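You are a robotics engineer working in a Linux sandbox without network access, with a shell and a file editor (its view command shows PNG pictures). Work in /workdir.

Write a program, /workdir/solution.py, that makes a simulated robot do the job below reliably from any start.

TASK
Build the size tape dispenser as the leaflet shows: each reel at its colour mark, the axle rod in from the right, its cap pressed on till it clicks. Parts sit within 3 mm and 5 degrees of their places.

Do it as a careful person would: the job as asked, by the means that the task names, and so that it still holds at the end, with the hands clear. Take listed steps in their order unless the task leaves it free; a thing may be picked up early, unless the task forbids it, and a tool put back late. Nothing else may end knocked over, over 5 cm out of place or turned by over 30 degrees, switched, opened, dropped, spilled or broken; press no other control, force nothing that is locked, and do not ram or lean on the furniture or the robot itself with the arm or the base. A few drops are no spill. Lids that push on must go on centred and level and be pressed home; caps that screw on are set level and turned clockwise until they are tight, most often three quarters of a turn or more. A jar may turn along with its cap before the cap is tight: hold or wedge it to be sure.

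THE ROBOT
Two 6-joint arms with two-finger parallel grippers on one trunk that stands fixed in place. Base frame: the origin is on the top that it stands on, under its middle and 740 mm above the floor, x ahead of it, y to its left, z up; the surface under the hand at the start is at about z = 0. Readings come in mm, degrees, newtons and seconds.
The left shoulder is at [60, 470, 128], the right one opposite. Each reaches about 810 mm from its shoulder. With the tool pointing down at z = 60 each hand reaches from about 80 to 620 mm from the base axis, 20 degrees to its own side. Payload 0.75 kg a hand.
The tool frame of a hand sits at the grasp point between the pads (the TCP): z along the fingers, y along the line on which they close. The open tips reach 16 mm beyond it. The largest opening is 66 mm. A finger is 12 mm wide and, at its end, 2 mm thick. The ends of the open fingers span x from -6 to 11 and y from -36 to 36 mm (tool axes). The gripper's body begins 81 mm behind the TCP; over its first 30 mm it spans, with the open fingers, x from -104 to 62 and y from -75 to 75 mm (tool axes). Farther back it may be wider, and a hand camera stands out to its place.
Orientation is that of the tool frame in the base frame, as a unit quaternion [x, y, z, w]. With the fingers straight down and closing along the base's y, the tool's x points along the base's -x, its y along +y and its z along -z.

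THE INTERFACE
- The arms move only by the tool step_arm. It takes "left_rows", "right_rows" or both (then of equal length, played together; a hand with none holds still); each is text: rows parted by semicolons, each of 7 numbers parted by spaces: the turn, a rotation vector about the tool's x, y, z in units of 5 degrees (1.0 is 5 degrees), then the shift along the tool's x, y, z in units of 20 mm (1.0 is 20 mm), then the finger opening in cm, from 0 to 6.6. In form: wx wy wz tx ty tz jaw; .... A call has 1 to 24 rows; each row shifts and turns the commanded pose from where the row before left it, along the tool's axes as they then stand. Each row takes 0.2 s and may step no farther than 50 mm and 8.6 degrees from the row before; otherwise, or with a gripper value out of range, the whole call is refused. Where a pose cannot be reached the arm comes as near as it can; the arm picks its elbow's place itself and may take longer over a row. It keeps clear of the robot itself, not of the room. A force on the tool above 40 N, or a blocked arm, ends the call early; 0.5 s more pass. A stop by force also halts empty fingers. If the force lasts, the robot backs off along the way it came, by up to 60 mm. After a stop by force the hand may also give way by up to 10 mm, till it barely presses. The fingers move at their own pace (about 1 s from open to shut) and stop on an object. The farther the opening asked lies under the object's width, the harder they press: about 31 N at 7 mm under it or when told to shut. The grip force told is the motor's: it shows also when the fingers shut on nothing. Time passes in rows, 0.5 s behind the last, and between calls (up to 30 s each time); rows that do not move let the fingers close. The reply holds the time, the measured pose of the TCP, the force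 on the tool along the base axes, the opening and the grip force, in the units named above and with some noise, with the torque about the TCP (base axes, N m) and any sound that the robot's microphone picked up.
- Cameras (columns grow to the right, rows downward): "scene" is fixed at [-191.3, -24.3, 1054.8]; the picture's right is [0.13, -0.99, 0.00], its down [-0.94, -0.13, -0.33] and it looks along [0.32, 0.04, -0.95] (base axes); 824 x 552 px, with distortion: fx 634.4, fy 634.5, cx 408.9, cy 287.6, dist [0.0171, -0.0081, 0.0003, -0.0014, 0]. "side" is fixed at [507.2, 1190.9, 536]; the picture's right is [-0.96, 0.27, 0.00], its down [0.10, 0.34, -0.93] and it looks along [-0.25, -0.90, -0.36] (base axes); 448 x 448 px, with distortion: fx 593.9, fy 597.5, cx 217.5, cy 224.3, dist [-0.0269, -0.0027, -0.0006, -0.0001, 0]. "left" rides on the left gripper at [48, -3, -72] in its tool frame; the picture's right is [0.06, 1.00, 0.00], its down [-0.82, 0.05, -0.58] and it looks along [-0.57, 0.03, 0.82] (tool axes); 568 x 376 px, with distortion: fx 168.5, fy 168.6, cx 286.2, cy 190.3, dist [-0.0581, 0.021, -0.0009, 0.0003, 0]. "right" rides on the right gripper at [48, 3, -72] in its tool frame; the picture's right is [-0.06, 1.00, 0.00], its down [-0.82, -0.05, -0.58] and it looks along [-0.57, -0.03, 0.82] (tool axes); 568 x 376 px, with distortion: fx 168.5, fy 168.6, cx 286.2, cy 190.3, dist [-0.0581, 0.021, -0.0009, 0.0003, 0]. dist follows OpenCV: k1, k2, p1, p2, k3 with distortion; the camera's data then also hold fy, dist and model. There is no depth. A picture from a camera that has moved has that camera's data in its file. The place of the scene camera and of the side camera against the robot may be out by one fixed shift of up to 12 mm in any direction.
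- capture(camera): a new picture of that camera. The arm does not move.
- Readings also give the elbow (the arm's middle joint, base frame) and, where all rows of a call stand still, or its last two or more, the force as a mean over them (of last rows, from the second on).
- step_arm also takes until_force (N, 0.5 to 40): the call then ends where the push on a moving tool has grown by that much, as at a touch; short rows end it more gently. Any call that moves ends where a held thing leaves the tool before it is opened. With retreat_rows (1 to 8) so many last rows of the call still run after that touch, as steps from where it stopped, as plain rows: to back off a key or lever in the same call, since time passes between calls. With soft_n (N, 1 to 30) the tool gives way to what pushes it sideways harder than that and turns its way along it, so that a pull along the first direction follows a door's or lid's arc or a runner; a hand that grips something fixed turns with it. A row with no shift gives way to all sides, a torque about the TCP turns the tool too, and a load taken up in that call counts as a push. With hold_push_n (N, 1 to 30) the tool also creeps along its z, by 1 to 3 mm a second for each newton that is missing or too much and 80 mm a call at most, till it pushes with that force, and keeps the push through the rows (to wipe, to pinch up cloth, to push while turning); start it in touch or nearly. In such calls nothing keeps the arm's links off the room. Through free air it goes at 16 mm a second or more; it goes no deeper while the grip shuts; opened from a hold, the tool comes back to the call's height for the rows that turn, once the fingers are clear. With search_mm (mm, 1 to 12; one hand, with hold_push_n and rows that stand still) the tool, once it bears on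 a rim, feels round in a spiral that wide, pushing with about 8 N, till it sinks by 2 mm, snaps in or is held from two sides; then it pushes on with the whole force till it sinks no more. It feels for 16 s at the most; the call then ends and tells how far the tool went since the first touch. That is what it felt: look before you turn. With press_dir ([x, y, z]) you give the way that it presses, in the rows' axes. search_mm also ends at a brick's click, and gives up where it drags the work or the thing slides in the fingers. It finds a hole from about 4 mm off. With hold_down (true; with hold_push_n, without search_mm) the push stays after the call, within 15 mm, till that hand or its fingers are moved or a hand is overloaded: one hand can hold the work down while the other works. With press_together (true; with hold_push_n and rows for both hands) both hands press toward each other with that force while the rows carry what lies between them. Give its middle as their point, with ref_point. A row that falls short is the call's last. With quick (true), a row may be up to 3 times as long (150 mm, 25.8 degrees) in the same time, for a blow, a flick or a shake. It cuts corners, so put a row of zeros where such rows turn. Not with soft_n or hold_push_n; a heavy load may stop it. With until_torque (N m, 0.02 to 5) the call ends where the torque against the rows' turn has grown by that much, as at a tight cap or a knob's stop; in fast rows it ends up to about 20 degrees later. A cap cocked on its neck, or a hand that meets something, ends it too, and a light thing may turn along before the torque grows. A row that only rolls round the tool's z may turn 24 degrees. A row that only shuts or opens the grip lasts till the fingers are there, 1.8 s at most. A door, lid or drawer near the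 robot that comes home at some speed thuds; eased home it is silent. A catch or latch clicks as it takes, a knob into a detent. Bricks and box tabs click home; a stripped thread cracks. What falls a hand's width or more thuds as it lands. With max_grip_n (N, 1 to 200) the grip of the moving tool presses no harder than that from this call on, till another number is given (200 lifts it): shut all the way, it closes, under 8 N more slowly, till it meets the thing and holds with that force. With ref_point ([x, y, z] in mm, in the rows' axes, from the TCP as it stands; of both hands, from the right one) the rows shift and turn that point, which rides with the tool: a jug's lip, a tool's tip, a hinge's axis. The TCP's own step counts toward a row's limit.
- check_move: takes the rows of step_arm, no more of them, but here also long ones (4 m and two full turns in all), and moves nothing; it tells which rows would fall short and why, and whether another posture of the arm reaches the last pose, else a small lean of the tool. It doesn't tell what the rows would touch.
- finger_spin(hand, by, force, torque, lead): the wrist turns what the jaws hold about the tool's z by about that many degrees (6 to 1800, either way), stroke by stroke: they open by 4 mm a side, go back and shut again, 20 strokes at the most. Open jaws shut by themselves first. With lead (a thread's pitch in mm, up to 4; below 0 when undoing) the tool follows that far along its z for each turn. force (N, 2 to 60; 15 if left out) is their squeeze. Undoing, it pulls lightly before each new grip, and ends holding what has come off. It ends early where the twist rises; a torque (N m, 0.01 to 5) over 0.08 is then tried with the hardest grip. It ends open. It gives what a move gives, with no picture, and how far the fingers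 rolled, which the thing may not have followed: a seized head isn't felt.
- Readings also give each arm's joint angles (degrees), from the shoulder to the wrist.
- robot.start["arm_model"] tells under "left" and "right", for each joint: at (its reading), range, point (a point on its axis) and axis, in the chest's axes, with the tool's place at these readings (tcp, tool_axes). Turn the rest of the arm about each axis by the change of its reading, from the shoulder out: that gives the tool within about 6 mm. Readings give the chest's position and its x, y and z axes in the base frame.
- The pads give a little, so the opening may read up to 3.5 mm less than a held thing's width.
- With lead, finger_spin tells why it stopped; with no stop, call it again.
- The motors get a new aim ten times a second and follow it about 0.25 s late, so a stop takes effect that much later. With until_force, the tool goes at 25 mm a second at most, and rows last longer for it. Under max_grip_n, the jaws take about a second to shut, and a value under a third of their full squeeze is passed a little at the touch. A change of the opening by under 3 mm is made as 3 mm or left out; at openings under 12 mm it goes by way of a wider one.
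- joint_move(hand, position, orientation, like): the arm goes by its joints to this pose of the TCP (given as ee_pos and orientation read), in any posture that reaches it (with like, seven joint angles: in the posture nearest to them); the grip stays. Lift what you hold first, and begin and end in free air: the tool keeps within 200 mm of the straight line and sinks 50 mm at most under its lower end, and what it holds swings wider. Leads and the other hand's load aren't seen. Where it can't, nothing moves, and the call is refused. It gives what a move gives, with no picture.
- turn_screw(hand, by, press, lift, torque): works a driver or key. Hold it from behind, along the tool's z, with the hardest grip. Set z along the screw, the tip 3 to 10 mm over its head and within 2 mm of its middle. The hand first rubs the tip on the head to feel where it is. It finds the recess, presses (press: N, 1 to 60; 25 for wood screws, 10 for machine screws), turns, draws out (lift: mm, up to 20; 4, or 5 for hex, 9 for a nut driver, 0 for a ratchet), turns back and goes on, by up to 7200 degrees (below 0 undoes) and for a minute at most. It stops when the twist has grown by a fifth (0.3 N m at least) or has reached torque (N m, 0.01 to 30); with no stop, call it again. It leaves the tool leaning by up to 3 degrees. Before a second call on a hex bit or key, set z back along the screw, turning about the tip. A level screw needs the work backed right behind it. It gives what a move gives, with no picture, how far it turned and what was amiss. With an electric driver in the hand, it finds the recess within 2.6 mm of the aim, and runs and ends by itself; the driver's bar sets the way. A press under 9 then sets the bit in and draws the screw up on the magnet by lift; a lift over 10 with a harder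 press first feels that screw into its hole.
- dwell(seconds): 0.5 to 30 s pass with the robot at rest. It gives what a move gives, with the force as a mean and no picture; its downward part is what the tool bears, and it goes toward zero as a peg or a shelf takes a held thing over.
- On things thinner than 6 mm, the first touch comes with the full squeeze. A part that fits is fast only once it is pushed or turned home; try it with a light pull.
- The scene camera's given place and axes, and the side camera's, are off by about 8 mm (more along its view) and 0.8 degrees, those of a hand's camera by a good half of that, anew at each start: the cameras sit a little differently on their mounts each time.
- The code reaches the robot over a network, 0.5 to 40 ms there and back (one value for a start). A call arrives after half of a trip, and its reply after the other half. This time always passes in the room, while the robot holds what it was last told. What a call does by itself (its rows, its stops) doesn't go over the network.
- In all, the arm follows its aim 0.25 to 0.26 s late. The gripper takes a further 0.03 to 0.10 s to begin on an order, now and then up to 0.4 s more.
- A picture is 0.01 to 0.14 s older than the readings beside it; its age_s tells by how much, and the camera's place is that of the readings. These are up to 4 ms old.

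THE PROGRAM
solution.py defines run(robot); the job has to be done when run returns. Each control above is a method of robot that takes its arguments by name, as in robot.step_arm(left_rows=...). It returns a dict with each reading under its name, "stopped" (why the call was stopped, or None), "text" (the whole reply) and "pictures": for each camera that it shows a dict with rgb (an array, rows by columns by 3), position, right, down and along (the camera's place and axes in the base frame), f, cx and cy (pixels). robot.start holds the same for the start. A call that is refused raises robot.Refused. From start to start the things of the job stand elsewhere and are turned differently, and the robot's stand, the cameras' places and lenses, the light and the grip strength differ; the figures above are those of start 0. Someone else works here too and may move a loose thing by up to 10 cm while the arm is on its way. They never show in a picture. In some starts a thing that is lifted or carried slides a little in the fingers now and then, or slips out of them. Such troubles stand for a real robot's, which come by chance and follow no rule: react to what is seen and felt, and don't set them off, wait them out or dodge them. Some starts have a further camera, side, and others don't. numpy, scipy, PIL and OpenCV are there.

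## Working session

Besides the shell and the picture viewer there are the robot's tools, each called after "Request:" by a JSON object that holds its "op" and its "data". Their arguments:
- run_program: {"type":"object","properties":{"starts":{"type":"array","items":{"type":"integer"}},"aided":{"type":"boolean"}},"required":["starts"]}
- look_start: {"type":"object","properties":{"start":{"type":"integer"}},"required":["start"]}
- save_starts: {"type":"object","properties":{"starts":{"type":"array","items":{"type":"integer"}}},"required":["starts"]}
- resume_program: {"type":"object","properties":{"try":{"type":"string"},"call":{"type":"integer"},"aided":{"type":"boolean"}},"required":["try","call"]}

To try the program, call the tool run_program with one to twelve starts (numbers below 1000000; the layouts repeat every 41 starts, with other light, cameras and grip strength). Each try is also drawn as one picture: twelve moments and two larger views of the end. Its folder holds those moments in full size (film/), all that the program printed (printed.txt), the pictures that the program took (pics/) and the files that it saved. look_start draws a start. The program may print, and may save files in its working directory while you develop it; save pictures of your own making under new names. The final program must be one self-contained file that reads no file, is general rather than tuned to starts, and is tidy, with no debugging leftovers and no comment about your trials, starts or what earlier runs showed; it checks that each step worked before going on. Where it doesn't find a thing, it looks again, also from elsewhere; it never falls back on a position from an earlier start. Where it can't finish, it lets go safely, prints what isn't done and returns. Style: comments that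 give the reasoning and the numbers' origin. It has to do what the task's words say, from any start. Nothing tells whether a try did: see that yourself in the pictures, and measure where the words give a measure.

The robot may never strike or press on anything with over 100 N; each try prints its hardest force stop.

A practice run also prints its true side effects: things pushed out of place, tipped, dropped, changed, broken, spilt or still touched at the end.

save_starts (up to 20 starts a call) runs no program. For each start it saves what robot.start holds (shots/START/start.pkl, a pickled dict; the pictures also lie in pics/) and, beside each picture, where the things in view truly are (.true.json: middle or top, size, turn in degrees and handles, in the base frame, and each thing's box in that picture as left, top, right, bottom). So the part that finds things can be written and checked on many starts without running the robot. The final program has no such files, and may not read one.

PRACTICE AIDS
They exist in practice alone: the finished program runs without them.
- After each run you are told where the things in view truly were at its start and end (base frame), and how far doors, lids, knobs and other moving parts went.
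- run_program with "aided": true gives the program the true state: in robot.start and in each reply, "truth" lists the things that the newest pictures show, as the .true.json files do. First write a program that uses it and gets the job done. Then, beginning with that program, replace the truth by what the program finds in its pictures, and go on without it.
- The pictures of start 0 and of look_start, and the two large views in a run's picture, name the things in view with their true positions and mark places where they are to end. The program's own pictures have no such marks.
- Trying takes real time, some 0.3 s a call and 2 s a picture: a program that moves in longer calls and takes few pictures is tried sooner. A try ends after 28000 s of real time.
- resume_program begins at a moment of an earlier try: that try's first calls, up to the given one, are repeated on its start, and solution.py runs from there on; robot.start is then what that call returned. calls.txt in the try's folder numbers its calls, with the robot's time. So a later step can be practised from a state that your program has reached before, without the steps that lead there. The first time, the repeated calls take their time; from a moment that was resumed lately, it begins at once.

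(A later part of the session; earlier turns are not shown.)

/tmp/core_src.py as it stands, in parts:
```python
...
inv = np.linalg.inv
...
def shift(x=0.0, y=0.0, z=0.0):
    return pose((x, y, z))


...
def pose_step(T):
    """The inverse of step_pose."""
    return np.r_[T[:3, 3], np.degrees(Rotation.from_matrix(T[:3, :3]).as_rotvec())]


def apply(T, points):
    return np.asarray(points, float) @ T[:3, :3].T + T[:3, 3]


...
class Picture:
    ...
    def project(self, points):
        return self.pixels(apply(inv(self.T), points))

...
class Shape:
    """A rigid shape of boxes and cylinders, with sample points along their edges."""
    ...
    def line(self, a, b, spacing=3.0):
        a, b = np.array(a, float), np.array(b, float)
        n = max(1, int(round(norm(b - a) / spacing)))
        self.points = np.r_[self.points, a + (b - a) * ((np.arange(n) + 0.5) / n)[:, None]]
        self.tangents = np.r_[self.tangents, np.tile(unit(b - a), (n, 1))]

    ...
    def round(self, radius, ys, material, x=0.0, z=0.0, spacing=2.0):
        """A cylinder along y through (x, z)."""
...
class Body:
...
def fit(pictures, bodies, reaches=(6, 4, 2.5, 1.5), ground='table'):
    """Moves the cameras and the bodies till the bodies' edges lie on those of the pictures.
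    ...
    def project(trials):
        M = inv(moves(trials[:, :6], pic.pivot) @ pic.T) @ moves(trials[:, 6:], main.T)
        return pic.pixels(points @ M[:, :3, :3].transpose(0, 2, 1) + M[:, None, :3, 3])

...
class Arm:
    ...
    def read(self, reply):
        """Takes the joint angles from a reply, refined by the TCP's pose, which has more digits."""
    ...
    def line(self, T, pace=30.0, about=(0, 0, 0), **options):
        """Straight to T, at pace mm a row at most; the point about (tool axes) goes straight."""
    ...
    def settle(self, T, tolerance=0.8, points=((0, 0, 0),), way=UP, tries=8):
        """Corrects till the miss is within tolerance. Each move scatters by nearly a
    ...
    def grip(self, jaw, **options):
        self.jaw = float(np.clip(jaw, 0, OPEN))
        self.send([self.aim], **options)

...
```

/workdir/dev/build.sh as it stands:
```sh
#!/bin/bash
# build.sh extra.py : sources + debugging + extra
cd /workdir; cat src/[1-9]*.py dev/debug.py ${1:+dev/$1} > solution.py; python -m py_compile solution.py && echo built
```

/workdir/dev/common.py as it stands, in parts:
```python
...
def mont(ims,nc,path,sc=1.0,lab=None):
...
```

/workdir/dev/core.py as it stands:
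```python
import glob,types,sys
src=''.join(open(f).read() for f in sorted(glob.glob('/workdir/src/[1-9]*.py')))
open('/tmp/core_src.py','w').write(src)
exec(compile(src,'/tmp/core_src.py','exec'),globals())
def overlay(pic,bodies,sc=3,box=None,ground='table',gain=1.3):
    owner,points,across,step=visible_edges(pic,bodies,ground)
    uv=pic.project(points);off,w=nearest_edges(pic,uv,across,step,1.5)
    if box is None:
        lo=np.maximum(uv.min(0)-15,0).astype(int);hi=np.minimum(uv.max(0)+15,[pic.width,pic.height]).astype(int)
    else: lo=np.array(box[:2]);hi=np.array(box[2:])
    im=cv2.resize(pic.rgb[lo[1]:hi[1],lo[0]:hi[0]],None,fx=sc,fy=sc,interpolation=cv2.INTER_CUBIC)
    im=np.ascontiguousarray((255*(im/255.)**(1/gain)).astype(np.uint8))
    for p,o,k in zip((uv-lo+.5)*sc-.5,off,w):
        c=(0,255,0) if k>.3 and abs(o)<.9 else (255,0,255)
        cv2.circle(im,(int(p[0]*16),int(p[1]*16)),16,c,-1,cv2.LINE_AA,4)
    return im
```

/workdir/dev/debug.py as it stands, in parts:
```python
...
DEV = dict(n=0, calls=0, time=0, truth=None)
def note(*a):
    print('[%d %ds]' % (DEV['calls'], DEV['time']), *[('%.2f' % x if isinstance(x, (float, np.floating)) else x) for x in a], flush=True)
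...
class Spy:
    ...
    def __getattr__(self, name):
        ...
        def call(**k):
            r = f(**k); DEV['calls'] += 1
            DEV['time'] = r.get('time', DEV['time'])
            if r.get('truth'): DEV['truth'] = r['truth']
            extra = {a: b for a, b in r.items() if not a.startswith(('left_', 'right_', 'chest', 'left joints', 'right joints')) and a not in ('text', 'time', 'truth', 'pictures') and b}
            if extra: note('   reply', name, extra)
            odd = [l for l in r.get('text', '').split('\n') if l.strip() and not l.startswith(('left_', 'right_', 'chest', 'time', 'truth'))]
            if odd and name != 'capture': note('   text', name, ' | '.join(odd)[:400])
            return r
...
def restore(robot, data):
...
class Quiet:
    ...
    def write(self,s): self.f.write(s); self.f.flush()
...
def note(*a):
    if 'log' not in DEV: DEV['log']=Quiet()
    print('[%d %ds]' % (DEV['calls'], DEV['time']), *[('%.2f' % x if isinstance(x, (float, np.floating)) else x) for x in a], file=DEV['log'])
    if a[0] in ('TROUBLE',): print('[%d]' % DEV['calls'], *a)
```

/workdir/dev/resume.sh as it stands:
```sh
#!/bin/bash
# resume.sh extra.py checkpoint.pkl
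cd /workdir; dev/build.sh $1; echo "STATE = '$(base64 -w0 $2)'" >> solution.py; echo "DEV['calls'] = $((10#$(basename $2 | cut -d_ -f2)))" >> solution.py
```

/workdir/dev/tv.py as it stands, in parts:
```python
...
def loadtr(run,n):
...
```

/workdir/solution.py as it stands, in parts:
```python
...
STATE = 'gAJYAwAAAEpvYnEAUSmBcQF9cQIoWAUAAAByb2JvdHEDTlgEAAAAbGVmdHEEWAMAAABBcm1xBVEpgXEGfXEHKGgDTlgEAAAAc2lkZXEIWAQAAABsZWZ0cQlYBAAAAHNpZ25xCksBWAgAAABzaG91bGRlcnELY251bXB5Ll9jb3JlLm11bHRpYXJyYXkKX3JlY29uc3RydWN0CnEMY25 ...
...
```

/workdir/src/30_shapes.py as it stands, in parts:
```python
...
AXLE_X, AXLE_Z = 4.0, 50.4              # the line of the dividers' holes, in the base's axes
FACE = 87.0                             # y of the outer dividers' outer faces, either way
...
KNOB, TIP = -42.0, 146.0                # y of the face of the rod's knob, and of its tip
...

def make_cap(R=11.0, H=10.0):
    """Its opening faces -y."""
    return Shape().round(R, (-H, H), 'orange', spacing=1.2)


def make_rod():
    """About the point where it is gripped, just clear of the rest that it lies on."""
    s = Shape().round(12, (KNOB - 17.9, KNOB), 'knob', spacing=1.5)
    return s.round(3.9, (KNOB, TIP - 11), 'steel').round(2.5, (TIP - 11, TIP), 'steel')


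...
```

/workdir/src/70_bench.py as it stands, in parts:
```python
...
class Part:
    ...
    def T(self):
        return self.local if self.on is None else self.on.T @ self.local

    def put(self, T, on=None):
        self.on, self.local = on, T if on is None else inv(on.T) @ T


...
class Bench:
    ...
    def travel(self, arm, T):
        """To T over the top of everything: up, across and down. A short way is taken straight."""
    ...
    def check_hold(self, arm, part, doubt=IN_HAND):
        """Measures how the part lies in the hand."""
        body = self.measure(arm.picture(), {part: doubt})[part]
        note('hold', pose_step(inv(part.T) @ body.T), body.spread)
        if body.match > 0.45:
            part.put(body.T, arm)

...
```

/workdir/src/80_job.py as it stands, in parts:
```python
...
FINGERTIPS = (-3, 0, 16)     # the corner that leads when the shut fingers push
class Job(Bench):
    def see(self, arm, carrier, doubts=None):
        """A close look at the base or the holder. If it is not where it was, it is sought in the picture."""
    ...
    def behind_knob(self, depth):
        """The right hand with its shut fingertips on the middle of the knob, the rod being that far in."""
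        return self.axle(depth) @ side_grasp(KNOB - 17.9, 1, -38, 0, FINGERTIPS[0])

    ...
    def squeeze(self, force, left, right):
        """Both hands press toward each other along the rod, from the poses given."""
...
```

```bash
cd /workdir && cut -c1-1200 runs/024_start8/log.txt | awk '/left_ee_pos/{n++; if(n>1) sub(/\[.time.*\] \[/,"[")} {print}'
```

```text
[552 734s]    text step_arm left joints allow a turn about the tool's z of: [270.0, -80.0]
[553 740s]    text step_arm left joints allow a turn about the tool's z of: [260.0, -80.0]
[554 742s]    text step_arm left joints allow a turn about the tool's z of: [250.0, -90.0]
[555 743s]    text step_arm left joints allow a turn about the tool's z of: [230.0, -110.0]
[556 747s]    text step_arm right joints allow a turn about the tool's z of: [220.0, -120.0]
[557 748s]    text step_arm right joints allow a turn about the tool's z of: [230.0, -120.0]
[559 749s]   #1 base BAS181/67 DIV79/79 DIV59/98 DIV13/100 DIV8/62 DIV10/90 ROD71/54
[560 753s]    text step_arm right joints allow a turn about the tool's z of: [230.0, -110.0]
[561 754s]    text step_arm right joints allow a turn about the tool's z of: [230.0, -110.0]
[562 755s]    text step_arm right joints allow a turn about the tool's z of: [230.0, -110.0]
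[562 755s] knob 23.10
[564 756s]   #2 base+cap BAS83/72 DIV2/100 DIV44/93 DIV190/93 red76/89 ROD33/33 CAP55/94
[564 756s] cap [ 0.43 25.38  0.44  0.03  0.46  0.17] hold [ 1.11  0.11 13.15] knob [-0.52  1.02  0.4  -0.05  0.3  -0.25] {'r base': [[287.0, 50.0, 14.0]], 'ivider': [[291.0, 134.0, 48.0], [291.0, 94.0, 48.0], [291.0, 50.0, 48.0], [291.0, 8.0, 48.0], [291.0, -34.0, 48.0]], 'le rod': [[291.0, 48.0, 49.0]], 'nd cap': [[292.0, 175.0, 55.0]], 'holder': [[277.0, 334.0, 10.0]]}
[565 759s]    text step_arm left joints allow a turn about the tool's z of: [230.0, -110.0]
[566 760s]    text step_arm left joints allow a turn about the tool's z of: [230.0, -110.0]
[567 761s]    text step_arm left joints allow a turn about the tool's z of: [230.0, -110.0]
[568 762s]    text step_arm left joints allow a turn about the tool's z of: [230.0, -110.0]
[570 763s]   #3 base+cap BAS52/65 DIV5/100 DIV83/95 DIV193/91 red85/92 ROD17/29 CAP44/86
[570 763s] cap [ 2.8  12.53 -0.12  0.3  -0.07  0.45] hold [ 1.08  0.13 13.21] knob [-0.38  1.37  0.06  0.07  0.37 -0.28] {'r base': [[287.0, 50.0, 14.0]], 'ivider': [[291.0, 134.0, 48.0], [291.0, 93.0, 48.0], [291.0, 50.0, 48.0], [291.0, 8.0, 48.0], [291.0, -34.0, 48.0]], 'le rod': [[291.0, 48.0, 49.0]], 'nd cap': [[294.0, 162.0, 54.0]], 'holder': [[277.0, 334.0, 10.0]]}
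[571 766s]    text step_arm left joints allow a turn about the tool's z of: [230.0, -110.0]
[573 767s]   #4 base+cap BAS69/62 DIV3/100 DIV47/91 DIV194/92 red79/89 ROD29/31 CAP52/94
[573 767s] cap [ 0.75 22.34  0.88 -0.17 -0.09  0.13] hold [ 1.06  0.17 13.24] knob [-0.67  1.8   0.11 -0.03  0.28 -0.32] {'r base': [[287.0, 50.0, 14.0]], 'ivider': [[291.0, 134.0, 48.0], [292.0, 92.0, 48.0], [291.0, 50.0, 48.0], [291.0, 8.0, 48.0], [291.0, -34.0, 48.0]], 'le rod': [[292.0, 48.0, 49.0]], 'nd cap': [[292.0, 172.0, 55.0]], 'holder': [[277.0, 334.0, 10.0]]}
[574 771s]    text step_arm left joints allow a turn about the tool's z of: [230.0, -110.0]
[575 772s]    text step_arm left joints allow a turn about the tool's z of: [230.0, -110.0]
[576 773s]    text step_arm left joints allow a turn about the tool's z of: [230.0, -110.0]
[578 774s]   #5 base+cap BAS53/52 DIV1/100 DIV59/93 DIV191/91 red83/91 ROD18/33 CAP53/92
[578 774s] cap [ 2.64 12.98 -2.11  0.59  0.24  0.17] hold [ 1.    0.14 13.22] knob [-0.76  1.97  0.12 -0.01  0.28 -0.31] {'r base': [[287.0, 50.0, 14.0]], 'ivider': [[292.0, 134.0, 48.0], [292.0, 92.0, 48.0], [291.0, 50.0, 48.0], [291.0, 8.0, 48.0], [291.0, -34.0, 48.0]], 'le rod': [[292.0, 48.0, 49.0]], 'nd cap': [[294.0, 162.0, 52.0]], 'holder': [[277.0, 334.0, 10.0]]}
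[579 778s]    text step_arm left joints allow a turn about the tool's z of: [230.0, -110.0]
[581 779s]   #6 base+cap BAS69/65 DIV2/100 DIV43/93 DIV194/93 red76/89 ROD30/30 CAP53/94
[581 779s] cap [ 0.63 21.64 -1.48 -0.13  0.32 -0.42] hold [ 1.03  0.17 13.27] knob [-0.88  1.67  0.45 -0.01  0.26 -0.43] {'r base': [[287.0, 50.0, 14.0]], 'ivider': [[292.0, 134.0, 48.0], [292.0, 92.0, 48.0], [292.0, 50.0, 48.0], [292.0, 8.0, 48.0], [291.0, -34.0, 48.0]], 'le rod': [[292.0, 49.0, 49.0]], 'nd cap': [[292.0, 171.0, 53.0]], 'holder': [[277.0, 334.0, 10.0]]}
[582 782s]    text step_arm left joints allow a turn about the tool's z of: [230.0, -110.0]
[583 783s]    text step_arm left joints allow a turn about the tool's z of: [230.0, -110.0]
[584 783s]    text step_arm left joints allow a turn about the tool's z of: [230.0, -110.0]
[585 785s]    text step_arm left joints allow a turn about the tool's z of: [230.0, -110.0]
[587 786s]   #7 base+cap BAS52/51 DIV6/100 DIV63/93 DIV194/91 red84/92 ROD18/16 CAP54/88
[587 786s] cap [ 1.74 13.28 -0.52  0.68  0.46  0.7 ] hold [ 1.02  0.14 13.18] knob [-0.94  1.96  0.12  0.01  0.29 -0.38] {'r base': [[287.0, 50.0, 14.0]], 'ivider': [[292.0, 134.0, 48.0], [292.0, 92.0, 48.0], [292.0, 50.0, 48.0], [292.0, 8.0, 48.0], [291.0, -34.0, 47.0]], 'le rod': [[292.0, 49.0, 49.0]], 'nd cap': [[293.0, 162.0, 54.0]], 'holder': [[277.0, 334.0, 10.0]]}
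[588 789s]    text step_arm left joints allow a turn about the tool's z of: [230.0, -110.0]
[590 790s]   #8 base+cap BAS74/60 DIV1/100 DIV36/94 DIV197/92 red76/89 ROD33/30 CAP56/71
[590 790s] cap [-1.82 21.96 -1.6   0.01  0.42  0.04] hold [ 1.08  0.2  13.15] knob [-0.77  1.9   0.52 -0.03  0.28 -0.39] {'r base': [[287.0, 50.0, 14.0]], 'ivider': [[292.0, 134.0, 48.0], [292.0, 92.0, 48.0], [292.0, 50.0, 48.0], [292.0, 8.0, 48.0], [292.0, -33.0, 48.0]], 'le rod': [[292.0, 49.0, 49.0]], 'nd cap': [[290.0, 171.0, 53.0]], 'holder': [[277.0, 334.0, 10.0]]}
[591 794s]    text step_arm left joints allow a turn about the tool's z of: [230.0, -110.0]
[592 794s]    text step_arm left joints allow a turn about the tool's z of: [230.0, -110.0]
[593 795s]    text step_arm left joints allow a turn about the tool's z of: [230.0, -110.0]
[594 797s]    text step_arm left joints allow a turn about the tool's z of: [230.0, -110.0]
[596 798s]   #9 base+cap BAS54/55 DIV5/100 DIV55/92 DIV191/92 red86/88 ROD15/6 CAP51/86
[596 798s] cap [ 0.77 11.   -2.75  0.89  0.2   0.77] hold [ 1.08  0.15 12.99] knob [-0.67  1.81 -0.03  0.13  0.34 -0.34] {'r base': [[287.0, 50.0, 14.0]], 'ivider': [[292.0, 134.0, 48.0], [292.0, 92.0, 48.0], [292.0, 50.0, 48.0], [292.0, 8.0, 48.0], [292.0, -33.0, 48.0]], 'le rod': [[292.0, 49.0, 50.0]], 'nd cap': [[292.0, 160.0, 51.0]], 'holder': [[277.0, 334.0, 10.0]]}
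[597 802s]    text step_arm left joints allow a turn about the tool's z of: [230.0, -110.0] | right joints allow a turn about the tool's z of: [230.0, -110.0]
[597 802s] squeeze 4 [-2.5  3.8 -1.9] [-0.6 -5.6 -1.5] [ 2.05  1.31  1.3  -0.28  0.12  0.1 ] [-2.12 -0.07  0.9  -0.05  0.02 -0.24]
[597 802s] ['stopped', 'text', 'time', 'left_ee_pos', 'left_orientation', 'left_ft_force', 'left_moment', 'left_finger_gap', 'left_grip_force', 'left_joint angles', 'left_elbow', 'right_ee_pos', 'right_orientation', 'right_ft_force', 'right_moment', 'right_finger_gap', 'right_grip_force', 'right_joint angles', 'right_elbow', "left joints allow a turn about the tool's z of", "right joints allow a turn about the tool's z of", 'chest position', 'chest axes', 'truth', 'pictures'] "time: 802.5\nleft_ee_pos: [276.4, 160.7, 48.3]\nleft_orientation: [-0.609, 0.702, -0.26, -0.26]\nleft_ft_force: [-2.5, 3.8, -1.9]\nleft_moment: [0.12, -0.12, 0.08]\nleft_finger_gap: 21.0\nleft_grip_force: 20.7\nleft_joint angles: [37.5, 5.5, 0.0, 133.6, 71.3, 37.0, 61.0]\nleft_elbow: [130.1, 416.9, 420.9]\nright_ee_pos: [295.5, -48.6, 65.3]\nright_orientation: [-0.658, 0.7, 0.2, 0.191]\nright_ft_force: [-0.6, -5.6, -1.5]\nright_moment: [-0.27, 0.06, 0.1]\nright_finger_gap: 23.1\nright_grip_force: 21.0\nright_joint angles: [53.4, 16.4, 0.0, 106.9, 33.5, 34.5, -57.2]\nright_elbow: [145.0, -356.0, 399.0]\nleft joints allow a turn about the tool's z of: [230.0, -110.0]\nright joints allow a turn about the tool's 
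[599 803s]   #10 base+cap BAS51/58 DIV3/66 DIV79/94 DIV193/93 red91/92 ROD4/50 CAP43/67
[599 803s] cap [-0.63  6.45 -3.31  0.14  0.64  0.66] hold [ 1.04  0.11 13.32] knob [-0.22  2.65 -0.5  -0.12  0.57  0.08] {'r base': [[287.0, 50.0, 14.0]], 'ivider': [[291.0, 136.0, 49.0], [291.0, 93.0, 49.0], [291.0, 51.0, 48.0], [291.0, 8.0, 48.0], [291.0, -30.0, 48.0]], 'le rod': [[291.0, 51.0, 51.0]], 'nd cap': [[290.0, 157.0, 52.0]], 'holder': [[277.0, 334.0, 10.0]]}
[602 808s]    text step_arm left joints allow a turn about the tool's z of: [230.0, -110.0] | right joints allow a turn about the tool's z of: [230.0, -110.0]
[602 808s] squeeze 8 [ 4.3  0.  -5.4] [ 4.8 -2.5 -1.1] [ 4.79  1.77  1.53 -0.32  0.6   0.42] [-4.05  0.46  1.12  0.15 -0.33 -0.23]
[602 808s] ['stopped', 'text', 'time', 'left_ee_pos', 'left_orientation', 'left_ft_force', 'left_moment', 'left_finger_gap', 'left_grip_force', 'left_joint angles', 'left_elbow', 'right_ee_pos', 'right_orientation', 'right_ft_force', 'right_moment', 'right_finger_gap', 'right_grip_force', 'right_joint angles', 'right_elbow', "left joints allow a turn about the tool's z of", "right joints allow a turn about the tool's z of", 'chest position', 'chest axes', 'truth', 'pictures'] ['time: 808.9', "left joints allow a turn about the tool's z of: [230.0, -110.0]", "right joints allow a turn about the tool's z of: [230.0, -110.0]", 'chest position: [-0.0, 0.1, 127.9]', 'chest axes: [[1.0, 0.0, 0.0], [0.0, 1.0, 0.0], [0.0, 0.0, 1.0]]']
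[604 810s]   #11 base+cap BAS44/22 DIV8/75 DIV106/95 DIV191/92 red93/86 CAP54/55
[604 810s] cap [-0.84  3.28 -2.9  -0.56  0.63  0.57] hold [ 0.99  0.13 13.52] knob [ 0.06  3.11 -0.1   0.13  0.67  0.15] {'r base': [[287.0, 52.0, 14.0]], 'ivider': [[290.0, 137.0, 50.0], [290.0, 95.0, 49.0], [291.0, 52.0, 49.0], [291.0, 10.0, 48.0], [291.0, -29.0, 48.0]], 'le rod': [[290.0, 52.0, 52.0]], 'nd cap': [[290.0, 155.0, 54.0]], 'holder': [[277.0, 334.0, 10.0]]}
[607 815s]    text step_arm left joints allow a turn about the tool's z of: [230.0, -110.0] | right joints allow a turn about the tool's z of: [230.0, -110.0]
[607 815s] squeeze 12 [ 5.5  2.5 -4. ] [ 3.4 -5.3  1.7] [ 4.62  3.61  1.6  -0.55  0.65  0.36] [-5.23  1.23  1.22  0.24 -0.67 -0.59]
[607 815s] ['stopped', 'text', 'time', 'left_ee_pos', 'left_orientation', 'left_ft_force', 'left_moment', 'left_finger_gap', 'left_grip_force', 'left_joint angles', 'left_elbow', 'right_ee_pos', 'right_orientation', 'right_ft_force', 'right_moment', 'right_finger_gap', 'right_grip_force', 'right_joint angles', 'right_elbow', "left joints allow a turn about the tool's z of", "right joints allow a turn about the tool's z of", 'chest position', 'chest axes', 'truth', 'pictures'] ['time: 815.4', "left joints allow a turn about the tool's z of: [230.0, -110.0]", "right joints allow a turn about the tool's z of: [230.0, -110.0]", 'chest position: [-0.0, 0.1, 127.9]', 'chest axes: [[1.0, 0.0, 0.0], [0.0, 1.0, 0.0], [0.0, 0.0, 1.0]]']
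[609 816s]   #12 base+cap BAS44/38 DIV7/71 DIV107/94 DIV184/67 red92/91 CAP55/61
[609 816s] cap [-3.24  2.49 -2.81 -0.39  1.31  1.77] hold [ 0.92  0.15 13.63] knob [1.94 3.45 0.54 0.72 0.87 1.74] {'r base': [[287.0, 53.0, 14.0]], 'ivider': [[289.0, 138.0, 50.0], [289.0, 96.0, 49.0], [289.0, 53.0, 49.0], [290.0, 11.0, 48.0], [290.0, -28.0, 48.0]], 'le rod': [[289.0, 54.0, 52.0]], 'nd cap': [[288.0, 156.0, 54.0]], 'holder': [[277.0, 334.0, 10.0]]}
[612 821s]    text step_arm left joints allow a turn about the tool's z of: [230.0, -110.0] | right joints allow a turn about the tool's z of: [230.0, -110.0]
[612 821s] squeeze 16 [-1.6  9.8 -6.2] [ 2.3 -9.5 -2.3] [ 5.26  3.99  1.14 -0.83  0.56 -0.19] [-5.45  1.56  1.26  0.18 -0.83 -0.24]
[612 821s] ['stopped', 'text', 'time', 'left_ee_pos', 'left_orientation', 'left_ft_force', 'left_moment', 'left_finger_gap', 'left_grip_force', 'left_joint angles', 'left_elbow', 'right_ee_pos', 'right_orientation', 'right_ft_force', 'right_moment', 'right_finger_gap', 'right_grip_force', 'right_joint angles', 'right_elbow', "left joints allow a turn about the tool's z of", "right joints allow a turn about the tool's z of", 'chest position', 'chest axes', 'truth', 'pictures'] ['time: 821.6', "left joints allow a turn about the tool's z of: [230.0, -110.0]", "right joints allow a turn about the tool's z of: [230.0, -110.0]", 'chest position: [-0.0, 0.1, 127.9]', 'chest axes: [[1.0, 0.0, 0.0], [0.0, 1.0, 0.0], [0.0, 0.0, 1.0]]']
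[614 822s]   #13 base+cap BAS41/34 DIV9/66 DIV116/79 DIV176/60 red90/86 CAP54/59
[614 822s] cap [-4.36  0.62 -2.28 -0.55  1.52  2.41] hold [ 0.94  0.22 13.69] knob [2.81 3.06 0.1  0.78 0.85 2.08] {'r base': [[286.0, 54.0, 14.0]], 'ivider': [[288.0, 139.0, 52.0], [289.0, 96.0, 51.0], [289.0, 54.0, 50.0], [289.0, 11.0, 49.0], [290.0, -27.0, 48.0]], 'le rod': [[288.0, 54.0, 53.0]], 'nd cap': [[288.0, 154.0, 55.0]], 'holder': [[277.0, 334.0, 10.0]]}
[617 828s]    text step_arm left joints allow a turn about the tool's z of: [230.0, -110.0] | right joints allow a turn about the tool's z of: [230.0, -110.0]
[617 828s] squeeze 20 [ 1.3 10.3  2.9] [ 2.5 -9.2  1.6] [ 6.98  4.54  1.21 -0.86  0.92  0.55] [-6.32  1.52  1.35  0.36 -0.95 -0.23]
[617 828s] ['stopped', 'text', 'time', 'left_ee_pos', 'left_orientation', 'left_ft_force', 'left_moment', 'left_finger_gap', 'left_grip_force', 'left_joint angles', 'left_elbow', 'right_ee_pos', 'right_orientation', 'right_ft_force', 'right_moment', 'right_finger_gap', 'right_grip_force', 'right_joint angles', 'right_elbow', "left joints allow a turn about the tool's z of", "right joints allow a turn about the tool's z of", 'chest position', 'chest axes', 'truth', 'pictures'] ['time: 828.2', "left joints allow a turn about the tool's z of: [230.0, -110.0]", "right joints allow a turn about the tool's z of: [230.0, -110.0]", 'chest position: [-0.0, 0.1, 127.9]', 'chest axes: [[1.0, 0.0, 0.0], [0.0, 1.0, 0.0], [0.0, 0.0, 1.0]]']
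[619 829s]   #14 base+cap BAS39/43 DIV9/0 DIV117/68 DIV174/56 red88/86 yel1/0 CAP55/63
[619 829s] cap [-5.12  0.49 -2.01 -0.98  0.86  2.85] hold [ 0.93  0.23 13.74] knob [4.21 4.26 0.65 0.82 0.42 2.73] {'r base': [[286.0, 54.0, 14.0]], 'ivider': [[288.0, 139.0, 52.0], [288.0, 96.0, 51.0], [289.0, 54.0, 50.0], [289.0, 11.0, 49.0], [290.0, -27.0, 49.0]], 'le rod': [[288.0, 54.0, 54.0]], 'nd cap': [[287.0, 154.0, 55.0]], 'holder': [[277.0, 334.0, 10.0]]}
[622 834s]    text step_arm left joints allow a turn about the tool's z of: [230.0, -110.0] | right joints allow a turn about the tool's z of: [230.0, -110.0]
[622 834s] squeeze 24 [-1.9 17.6  0.8] [ -1.  -19.   -0.9] [ 6.7   5.65  1.26 -1.17  1.08 -0.26] [-7.14  0.42  1.27  0.78 -1.38 -0.19]
[622 834s] ['stopped', 'text', 'time', 'left_ee_pos', 'left_orientation', 'left_ft_force', 'left_moment', 'left_finger_gap', 'left_grip_force', 'left_joint angles', 'left_elbow', 'right_ee_pos', 'right_orientation', 'right_ft_force', 'right_moment', 'right_finger_gap', 'right_grip_force', 'right_joint angles', 'right_elbow', "left joints allow a turn about the tool's z of", "right joints allow a turn about the tool's z of", 'chest position', 'chest axes', 'truth', 'pictures'] ['time: 834.8', "left joints allow a turn about the tool's z of: [230.0, -110.0]", "right joints allow a turn about the tool's z of: [230.0, -110.0]", 'chest position: [-0.0, 0.1, 127.9]', 'chest axes: [[1.0, 0.0, 0.0], [0.0, 1.0, 0.0], [0.0, 0.0, 1.0]]']
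[624 835s]   #15 base+cap BAS43/34 DIV15/20 DIV110/60 DIV179/37 red87/74 yel3/0 ROD1/100 CAP57/64
[624 835s]   #16 base+cap BAS44/38 DIV9/0 DIV115/93 DIV173/59 red86/67 CAP55/61
[624 835s] cap [-4.31  0.13 -2.2  -0.23  4.35  1.65] hold [ 0.9   0.21 13.77] knob [ 4.08  4.38 -0.95  2.12  2.89  0.98] {'r base': [[286.0, 54.0, 14.0]], 'ivider': [[287.0, 139.0, 52.0], [288.0, 97.0, 51.0], [289.0, 54.0, 50.0], [290.0, 12.0, 49.0], [290.0, -27.0, 49.0]], 'le rod': [[288.0, 54.0, 54.0]], 'nd cap': [[286.0, 154.0, 55.0]], 'holder': [[277.0, 334.0, 10.0]]}
[627 844s]    text step_arm left joints allow a turn about the tool's z of: [230.0, -110.0] | right joints allow a turn about the tool's z of: [230.0, -120.0]
[627 844s] squeeze 28 [-2.8 22.4 -1.1] [  0.4 -18.   -1.4] [ 7.77  5.58  1.75 -1.19  1.37 -0.24] [-11.39   1.86   1.78   1.21  -1.92  -0.2 ]
[627 844s] ['stopped', 'text', 'time', 'left_ee_pos', 'left_orientation', 'left_ft_force', 'left_moment', 'left_finger_gap', 'left_grip_force', 'left_joint angles', 'left_elbow', 'right_ee_pos', 'right_orientation', 'right_ft_force', 'right_moment', 'right_finger_gap', 'right_grip_force', 'right_joint angles', 'right_elbow', "left joints allow a turn about the tool's z of", "right joints allow a turn about the tool's z of", 'chest position', 'chest axes', 'truth', 'pictures'] ['time: 844.8', "left joints allow a turn about the tool's z of: [230.0, -110.0]", "right joints allow a turn about the tool's z of: [230.0, -120.0]", 'chest position: [-0.0, 0.1, 127.9]', 'chest axes: [[1.0, 0.0, 0.0], [0.0, 1.0, 0.0], [0.0, 0.0, 1.0]]']
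[629 845s]   #17 base+cap BAS36/66 DIV17/52 DIV155/10 DIV168/13 red101/66 yel19/5 CAP51/29
[629 845s]   #18 base+cap BAS37/40 DIV8/0 DIV111/92 DIV173/91 red72/20 yel1/0 CAP35/42
[629 845s] cap [-1.91 -0.9  -4.17 -2.71  5.66  0.84] hold [ 0.9   0.21 13.77] knob [ 3.6   8.71  3.95  0.46  3.8  -0.03] {'r base': [[286.0, 56.0, 14.0]], 'ivider': [[287.0, 138.0, 53.0], [288.0, 96.0, 52.0], [288.0, 55.0, 51.0], [289.0, 11.0, 50.0], [289.0, -25.0, 50.0]], 'le rod': [[288.0, 53.0, 55.0]], 'nd cap': [[286.0, 153.0, 56.0]], 'holder': [[277.0, 334.0, 10.0]]}
[632 854s]    text step_arm left joints allow a turn about the tool's z of: [230.0, -110.0] | right joints allow a turn about the tool's z of: [230.0, -110.0]
[634 855s]   #19 base+cap BAS40/52 DIV15/40 DIV119/12 DIV177/14 red94/70 CAP37/51
[634 855s]   #20 base+cap BAS43/13 DIV4/100 DIV91/91 DIV180/88 red70/38 CAP56/69
[634 855s] cap [-3.45  1.46 -4.85 -1.6   5.44  0.33] hold [ 0.89  0.24 13.64] knob [ 2.68  8.19  3.67  0.58  3.77 -0.75] {'r base': [[287.0, 56.0, 14.0]], 'ivider': [[288.0, 138.0, 52.0], [288.0, 96.0, 51.0], [289.0, 55.0, 50.0], [290.0, 12.0, 50.0], [290.0, -26.0, 48.0]], 'le rod': [[288.0, 50.0, 53.0]], 'nd cap': [[286.0, 155.0, 54.0]], 'holder': [[277.0, 334.0, 10.0]]}
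[635 863s]    text step_arm left joints allow a turn about the tool's z of: [230.0, -110.0]
[636 864s]    text step_arm right joints allow a turn about the tool's z of: [230.0, -110.0]
[637 865s]    text step_arm left joints allow a turn about the tool's z of: [240.0, -110.0]
[639 866s]   #21 base BAS74/83 DIV31/90 DIV158/94 DIV189/84 red86/91 yel48/100 ROD12/25
[639 866s] {'r base': [[287.0, 56.0, 14.0]], 'ivider': [[290.0, 139.0, 48.0], [290.0, 98.0, 48.0], [290.0, 56.0, 48.0], [290.0, 14.0, 48.0], [290.0, -27.0, 48.0]], 'le rod': [[290.0, 50.0, 49.0]], 'nd cap': [[290.0, 154.0, 48.0]], 'holder': [[277.0, 334.0, 10.0]]}
```

```bash
cd /workdir && sed -i "s/not l.startswith(('left_', 'right_', 'chest', 'time', 'truth'))/not l.startswith(('left', 'right', 'chest', 'time', 'truth'))/" dev/debug.py && cd dev && cat tune.py | head -40; cat > t3.py <<'E'
from tv import *
np.set_printoptions(precision=2, suppress=True, linewidth=220)
ims=[]
for run,n in (('024_start8',2),('024_start8',6),('023_start8',4),('022_start8',1),('022_start8',2),('024_start8',21)):
    pics,bodies,d=loadtr(run,n);p=pics[0]
    cap=[b for b in bodies if b.name=='CAP'][0]
    uv=p.project(cap.T[:3,3]).astype(int)
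    if n==21: uv=np.array([290,130])
    box=(uv[0]-36,uv[1]-36,uv[0]+36,uv[1]+36)
    ims.append(overlay(p,bodies,7,box))
mont(ims,3,'a.png')
E
python t3.py
```

```text
from tv import *
import inspect
from scipy.spatial import cKDTree
def tune(make,name,sets,free,fixed={},its=4,sig=(2,2,2,1,1,1),start={}):
    P={k:v.default for k,v in inspect.signature(make).parameters.items() if v.default is not inspect._empty};P.update(start)
    for it in range(its):
        S=make(**fixed,**P);Sd=[make(**fixed,**{**P,k:P[k]+1e-3}) for k in free]
        H=np.eye(len(free))*.3;g=np.zeros(len(free));M=[]
        for pics,bodies in sets:
            mine=[b for b in bodies if b.name==name and b.used]
            for b in bodies:
                if b.name==name: b.shape=S
                b.on=None;b.sigma=np.array(sig,float)*b.used
            for p in pics: p.sigma=np.zeros(6)
            fit(pics,bodies,(2.5,1.5))
            p=pics[0];owner,points,across,step=visible_edges(p,bodies,'table')
            for b in mine:
                m=owner==bodies.index(b)
                if m.sum()<30: continue
                M.append(b.match)
                eye=apply(inv(b.T),p.T[:3,3]);E=S.edges(eye)[0];idx=cKDTree(E).query(apply(inv(b.T),points[m]))[1]
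                uv=p.project(points[m]);off,w=nearest_edges(p,uv,across[m],step[m],2.5);w=w/(1+(off/1.0)**2)**2
                def J_(Q): return ((p.project(Q)-uv)*across[m]).sum(1)*1e3
                Jp=[]
                for s in Sd:
                    e=s.edges(eye)[0]
                    Jp.append(J_(apply(b.T,e[idx])) if len(e)==len(E) else 0*off)
                Jp=np.array(Jp).T
                Jb=np.array([J_(apply(b.T@step_pose(1e-3*e),E[idx])) for e in np.eye(6)]).T
                A=np.linalg.inv((Jb.T*w)@Jb+np.eye(6)*.3);C=(Jp.T*w)@Jb
                H+=(Jp.T*w)@Jp-C@A@C.T;g+=(Jp.T*w)@off-C@A@((Jb.T*w)@off)
        x=np.linalg.solve(H,g)
        for k,d in zip(free,x): P[k]=round(P[k]+1.3*d,2)
        print(len(M),round(np.mean(M),3),{k:float(P[k]) for k in free})
    print(np.sqrt(np.diag(np.linalg.inv(H))))
    return P
```

View /workdir/v/a.png

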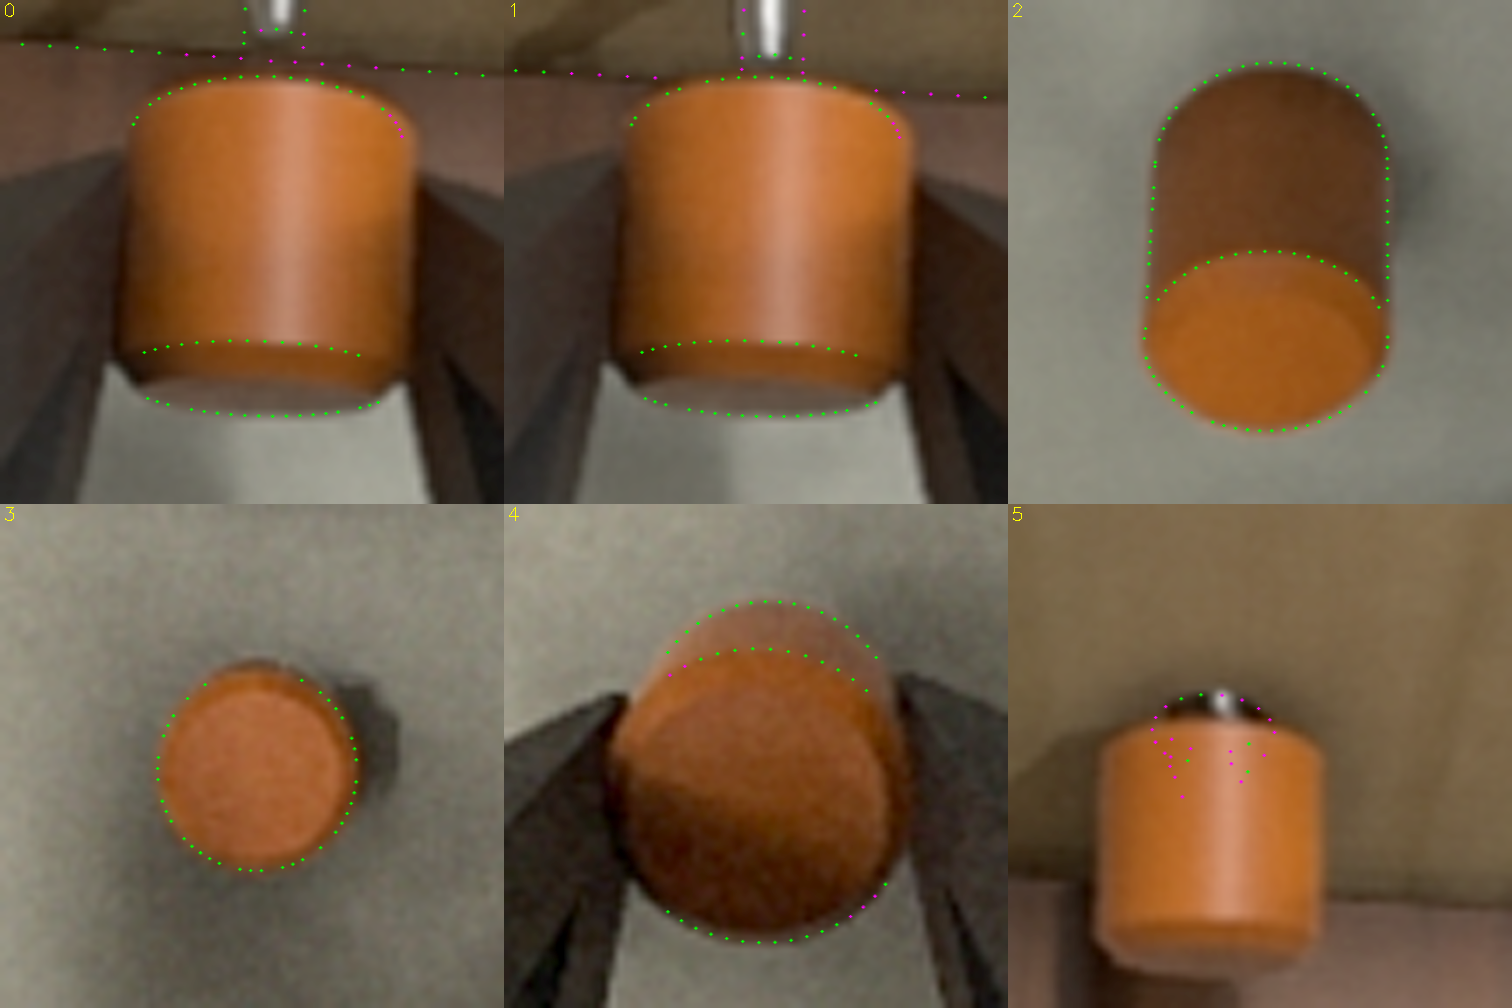

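```bash
cd /workdir && python - <<'E'
s=open('src/30_shapes.py').read()
a=s.index("def make_cap");b=s.index("def make_rod")
s=s[:a]+'''def make_cap(R=11.0, H=8.0, T=9.0):
    """Its opening faces -y; its closed end is chamfered."""
    s = Shape().round(R, (-10, H), 'orange', spacing=1.2).round(T, (H, 10), 'orange', spacing=None)
    return s.round(T, (10, 10.02), 'orange', spacing=1.2)


'''+s[b:]
open('src/30_shapes.py','w').write(s)
E
cd dev; cat > t3.py <<'E'
from tv import *
np.set_printoptions(precision=2, suppress=True, linewidth=220)
def tru(d,name): return np.array([e['centre'] for e in d['truth'] if e['name'].endswith(name)][0])
for kw in (dict(),dict(R=10.9),dict(H=8.3),dict(H=7.7)):
  S=make_cap(**kw);print(kw)
  for run,n in (('022_start8',1),('022_start8',4),('023_start8',4),('023_start8',5),('024_start8',2),('024_start8',4),('024_start8',6),('024_start8',8),('023_start8',6),('022_start8',6)):
    pics,bodies,d=loadtr(run,n);p=pics[0]
    cap=[b for b in bodies if b.name=='CAP'][0];cap.shape=S;T0=cap.T.copy()
    cap.sigma=np.array((4,4,4,3,0,3.) if 'board' in d['tag'] else (.4,3,4,3,0,1.))
    fit(pics,bodies,(4,3,2,1.5));fit(pics,bodies,(2,1.5))
    base=[b for b in bodies if b.name=='BASE' and b.used]
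    if base: print('  ',run,n,(cap.T[:3,3]-base[0].T[:3,3])-(tru(d,'cap')-tru(d,'base')*[1,1,0]),cap.spread,cap.seen,round(cap.match,2))
    else: print('  ',run,n,d['tag'],cap.T[:3,3],cap.T[:3,3]-T0[:3,3],cap.spread,cap.seen,round(cap.match,2))
E
python t3.py | head -24
```

```text
{}
   022_start8 1 cap+board [ 461.91 -173.63    7.78] [0.05 0.06 1.41] [0.43 1.86 0.51 2.97 0.   2.96] 37 1.0
   022_start8 4 cap+board [161.47  47.92   9.78] [-1.35  1.    2.66] [0.53 0.64 0.41 0.86 0.   0.89] 106 0.97
   023_start8 4 cap+board [161.71  47.2    9.66] [-1.59  1.14  2.82] [0.57 0.66 0.44 0.92 0.   0.92] 105 1.0
   023_start8 5 cap [160.26  46.66  42.47] [-3.04  2.66  1.63] [0.23 0.22 0.69 0.95 0.   0.77] 63 0.98
   024_start8 2 [-0.15 -0.59 -0.64] [0.28 0.25 0.8  1.07 0.   0.86] 61 0.95
   024_start8 4 [ 0.05 -0.55  0.21] [0.27 0.25 0.82 1.05 0.   0.84] 58 0.95
   024_start8 6 [-0.26 -0.37 -0.1 ] [0.27 0.24 0.82 1.01 0.   0.83] 58 0.97
   024_start8 8 [-0.66 -0.08 -0.2 ] [0.27 0.24 0.83 0.99 0.   0.83] 57 0.95
   023_start8 6 [ 0.15 -0.25 -0.38] [0.27 0.24 0.79 1.02 0.   0.83] 60 0.95
   022_start8 6 [ 0.2  -1.07  0.03] [0.3  0.25 0.93 1.04 0.   0.84] 55 0.96
{'R': 10.9}
   022_start8 1 cap+board [ 461.96 -173.46    8.88] [0.1  0.22 2.52] [0.43 1.84 0.51 2.97 0.   2.96] 37 1.0
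   022_start8 4 cap+board [161.08  48.21  10.18] [-1.74  1.29  3.07] [0.51 0.61 0.39 0.84 0.   0.88] 111 0.97
   023_start8 4 cap+board [161.3   47.5   10.07] [-2.    1.44  3.22] [0.55 0.63 0.42 0.91 0.   0.89] 107 1.0
   023_start8 5 cap [160.06  46.79  42.5 ] [-3.24  2.78  1.67] [0.24 0.22 0.72 0.97 0.   0.77] 60 0.98
   024_start8 2 [-0.17 -0.67 -0.73] [0.26 0.27 0.83 1.2  0.   0.88] 60 0.97
   024_start8 4 [ 0.07 -0.5   0.41] [0.26 0.25 0.8  1.05 0.   0.85] 58 0.97
   024_start8 6 [-0.29 -0.36  0.03] [0.27 0.25 0.83 1.05 0.   0.86] 56 0.96
   024_start8 8 [-0.65 -0.05 -0.05] [0.27 0.24 0.82 1.01 0.   0.85] 56 0.96
   023_start8 6 [ 0.14 -0.21 -0.21] [0.26 0.24 0.78 1.04 0.   0.86] 59 0.95
   022_start8 6 [ 0.2  -1.03  0.22] [0.29 0.26 0.9  1.08 0.   0.86] 54 0.96
{'H': 8.3}
   022_start8 1 cap+board [ 461.9  -173.64    7.49] [0.04 0.05 1.12] [0.44 1.86 0.53 2.96 0.   2.96] 37 1.0
```

```bash
cd /workdir && sed -i 's/def make_cap(R=11.0/def make_cap(R=10.95/' src/30_shapes.py && cat > dev/exp9.py <<'E'
def run(robot):
    robot=Spy(robot); job=restore(robot,STATE); self=job
    arm, part, full = self.left, self.cap, TIP - KNOB
    def seat(gap, off=(0, 0)):
        return self.base.T @ shift(AXLE_X + off[0], FACE + 10 + gap, AXLE_Z - 0.3 + off[1])
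    def goal(gap, off=(0, 0)):
        return seat(gap, off) @ inv(part.local)
    def tr():
        t={}
        for e in DEV['truth']: t.setdefault(e['name'][-3:],[]).append(np.array(e['centre']).astype(int))
        return 'base %s rod %s cap %s d0 %s'%(t['ase'][0],t['rod'][0],t['cap'][0],t['der'][0])
    def gap():
        body = self.see(arm, self.base, {part: (0.4, 1.5, 2, 3, 0, 1)})[part]
        if body.match > 0.45:
            part.put(body.T, arm)
        note('cap', pose_step(inv(seat(0)) @ part.T)[:3], 'hold', pose_step(part.local)[:3], tr())
        return apply(inv(seat(0)), part.T[:3, 3])[1]
    self.check_hold(arm,part,(.4,4,4,3,0,1));self.check_hold(arm,part)
    self.travel(arm, goal(26))
    self.right.jaw = 0
    self.travel(self.right, shift(z=12)@self.behind_knob(full - 16))
    self.see(self.right, self.base)
    self.right.settle(self.behind_knob(full - 6), 1.0, [FINGERTIPS])
    self.right.line(self.behind_knob(full), 3, touching=True)
    for off in ((0, 0), (0, 0), (0, 1.5), (0, -1.5), (1.5, 0), (-1.5, 0), (0, 3), (0, -3)):
        gap()
        arm.settle(goal(17.5, off), 0.7, [part.local[:3, 3]], self.base.T[:3, 1])
        arm.line(goal(8, off), 3, touching=True)
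        if gap() < 11.5:
            break
        arm.line(goal(22))
    along=self.base.T[:3,1]
    points={self.left:part.local[:3,3],self.right:FINGERTIPS}
    starts={self.left:goal(apply(inv(seat(0)), part.T[:3, 3])[1]),self.right:self.right.T}
    trims={a:np.zeros(3) for a in self.arms}
    for force in range(4,41,4):
        moved={a:apply(a.T,points[a])-apply(starts[a],points[a]) for a in self.arms}
        closed=(moved[self.left]-moved[self.right])@along
        goals={self.left:shift(*along*closed)@starts[self.left],self.right:starts[self.right]}
        for a in self.arms: trims[a]+=0.7*(apply(goals[a],points[a])-apply(a.T,points[a]))
        reply = self.squeeze(force, *[shift(*trims[a])@goals[a] for a in self.arms])
        note('squeeze', force, self.left.force, self.right.force, *[(apply(a.T,points[a])-apply(starts[a],points[a])).round(1) for a in self.arms])
        gap()
        if 'click' in reply['text'] or reply['stopped']: break
    self.squeeze(0, arm.T, self.right.T)
    gap()
    arm.grip(44); self.right.line(self.behind_knob(full - 15), 8)
    arm.line(arm.T @ shift(z=-30), 10)
    self.see(arm, self.base); note(tr())
E
dev/resume.sh exp9.py runs/023_start8/cp_0551_capheld.pkl
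```

```text
built
```

Request:
{"op": "resume_program", "data": {"try": "023_start8", "call": 551, "aided": true}}

```text
start 8: the program ran to its end; ended at 822 s after 59 calls; force stops 1, the hardest at 40 N; side effects: none; picture: runs/025_start8/film.png
truly, at the start (base frame, mm): tape dispenser base middle [287.0, 50.0, 14.0], turned -90.0 degrees; plywood divider middle [277.0, 414.0, 43.0], turned -90.0 degrees; plywood divider middle [277.0, 372.0, 43.0], turned -90.0 degrees; plywood divider middle [277.0, 330.0, 43.0], turned -90.0 degrees; plywood divider middle [277.0, 288.0, 43.0], turned -90.0 degrees; plywood divider middle [277.0, 246.0, 43.0], turned -90.0 degrees; size tape reel middle [309.0, -230.0, 20.0], turned -90.0 degrees; size tape reel middle [217.0, -123.0, 20.0], turned 15.0 degrees; size tape reel middle [339.0, -113.0, 20.0], turned -89.0 degrees; size tape reel middle [225.0, -230.0, 20.0], turned 30.0 degrees; axle rod middle [297.0, -365.0, 26.0], turned -90.0 degrees; guide roller middle [297.0, -289.0, 26.0], turned -90.0 degrees; guide roller middle [297.0, -327.0, 26.0], turned -90.0 degrees; end cap middle [463.0, -168.0, 10.0], turned 150.0 degrees; tape dispenser leaflet middle [542.0, 80.0, 133.0], turned -86.0 degrees; reel board middle [297.0, -250.0, 13.0], turned -90.0 degrees
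truly, at the end (base frame, mm): tape dispenser base middle [287.0, 51.0, 14.0], turned -90.0 degrees; plywood divider middle [291.0, 134.0, 48.0], turned -90.0 degrees; plywood divider middle [291.0, 93.0, 48.0], turned -90.0 degrees; plywood divider middle [291.0, 51.0, 48.0], turned -90.0 degrees; plywood divider middle [291.0, 7.0, 48.0], turned -90.0 degrees; plywood divider middle [291.0, -32.0, 48.0], turned -90.0 degrees; size tape reel middle [291.0, 114.0, 49.0], turned -1.0 degrees; size tape reel middle [291.0, 71.0, 50.0], turned 0.0 degrees; size tape reel middle [292.0, 34.0, 50.0], turned -180.0 degrees; size tape reel middle [291.0, -11.0, 49.0], turned -180.0 degrees; axle rod middle [291.0, 50.0, 49.0], turned 0.0 degrees; guide roller middle [297.0, -289.0, 26.0], turned -90.0 degrees; guide roller middle [297.0, -327.0, 26.0], turned -90.0 degrees; end cap middle [291.0, 151.0, 49.0], turned 180.0 degrees; reel board middle [297.0, -250.0, 13.0], turned -90.0 degrees; divider holder middle [277.0, 334.0, 10.0], turned -89.0 degrees
```

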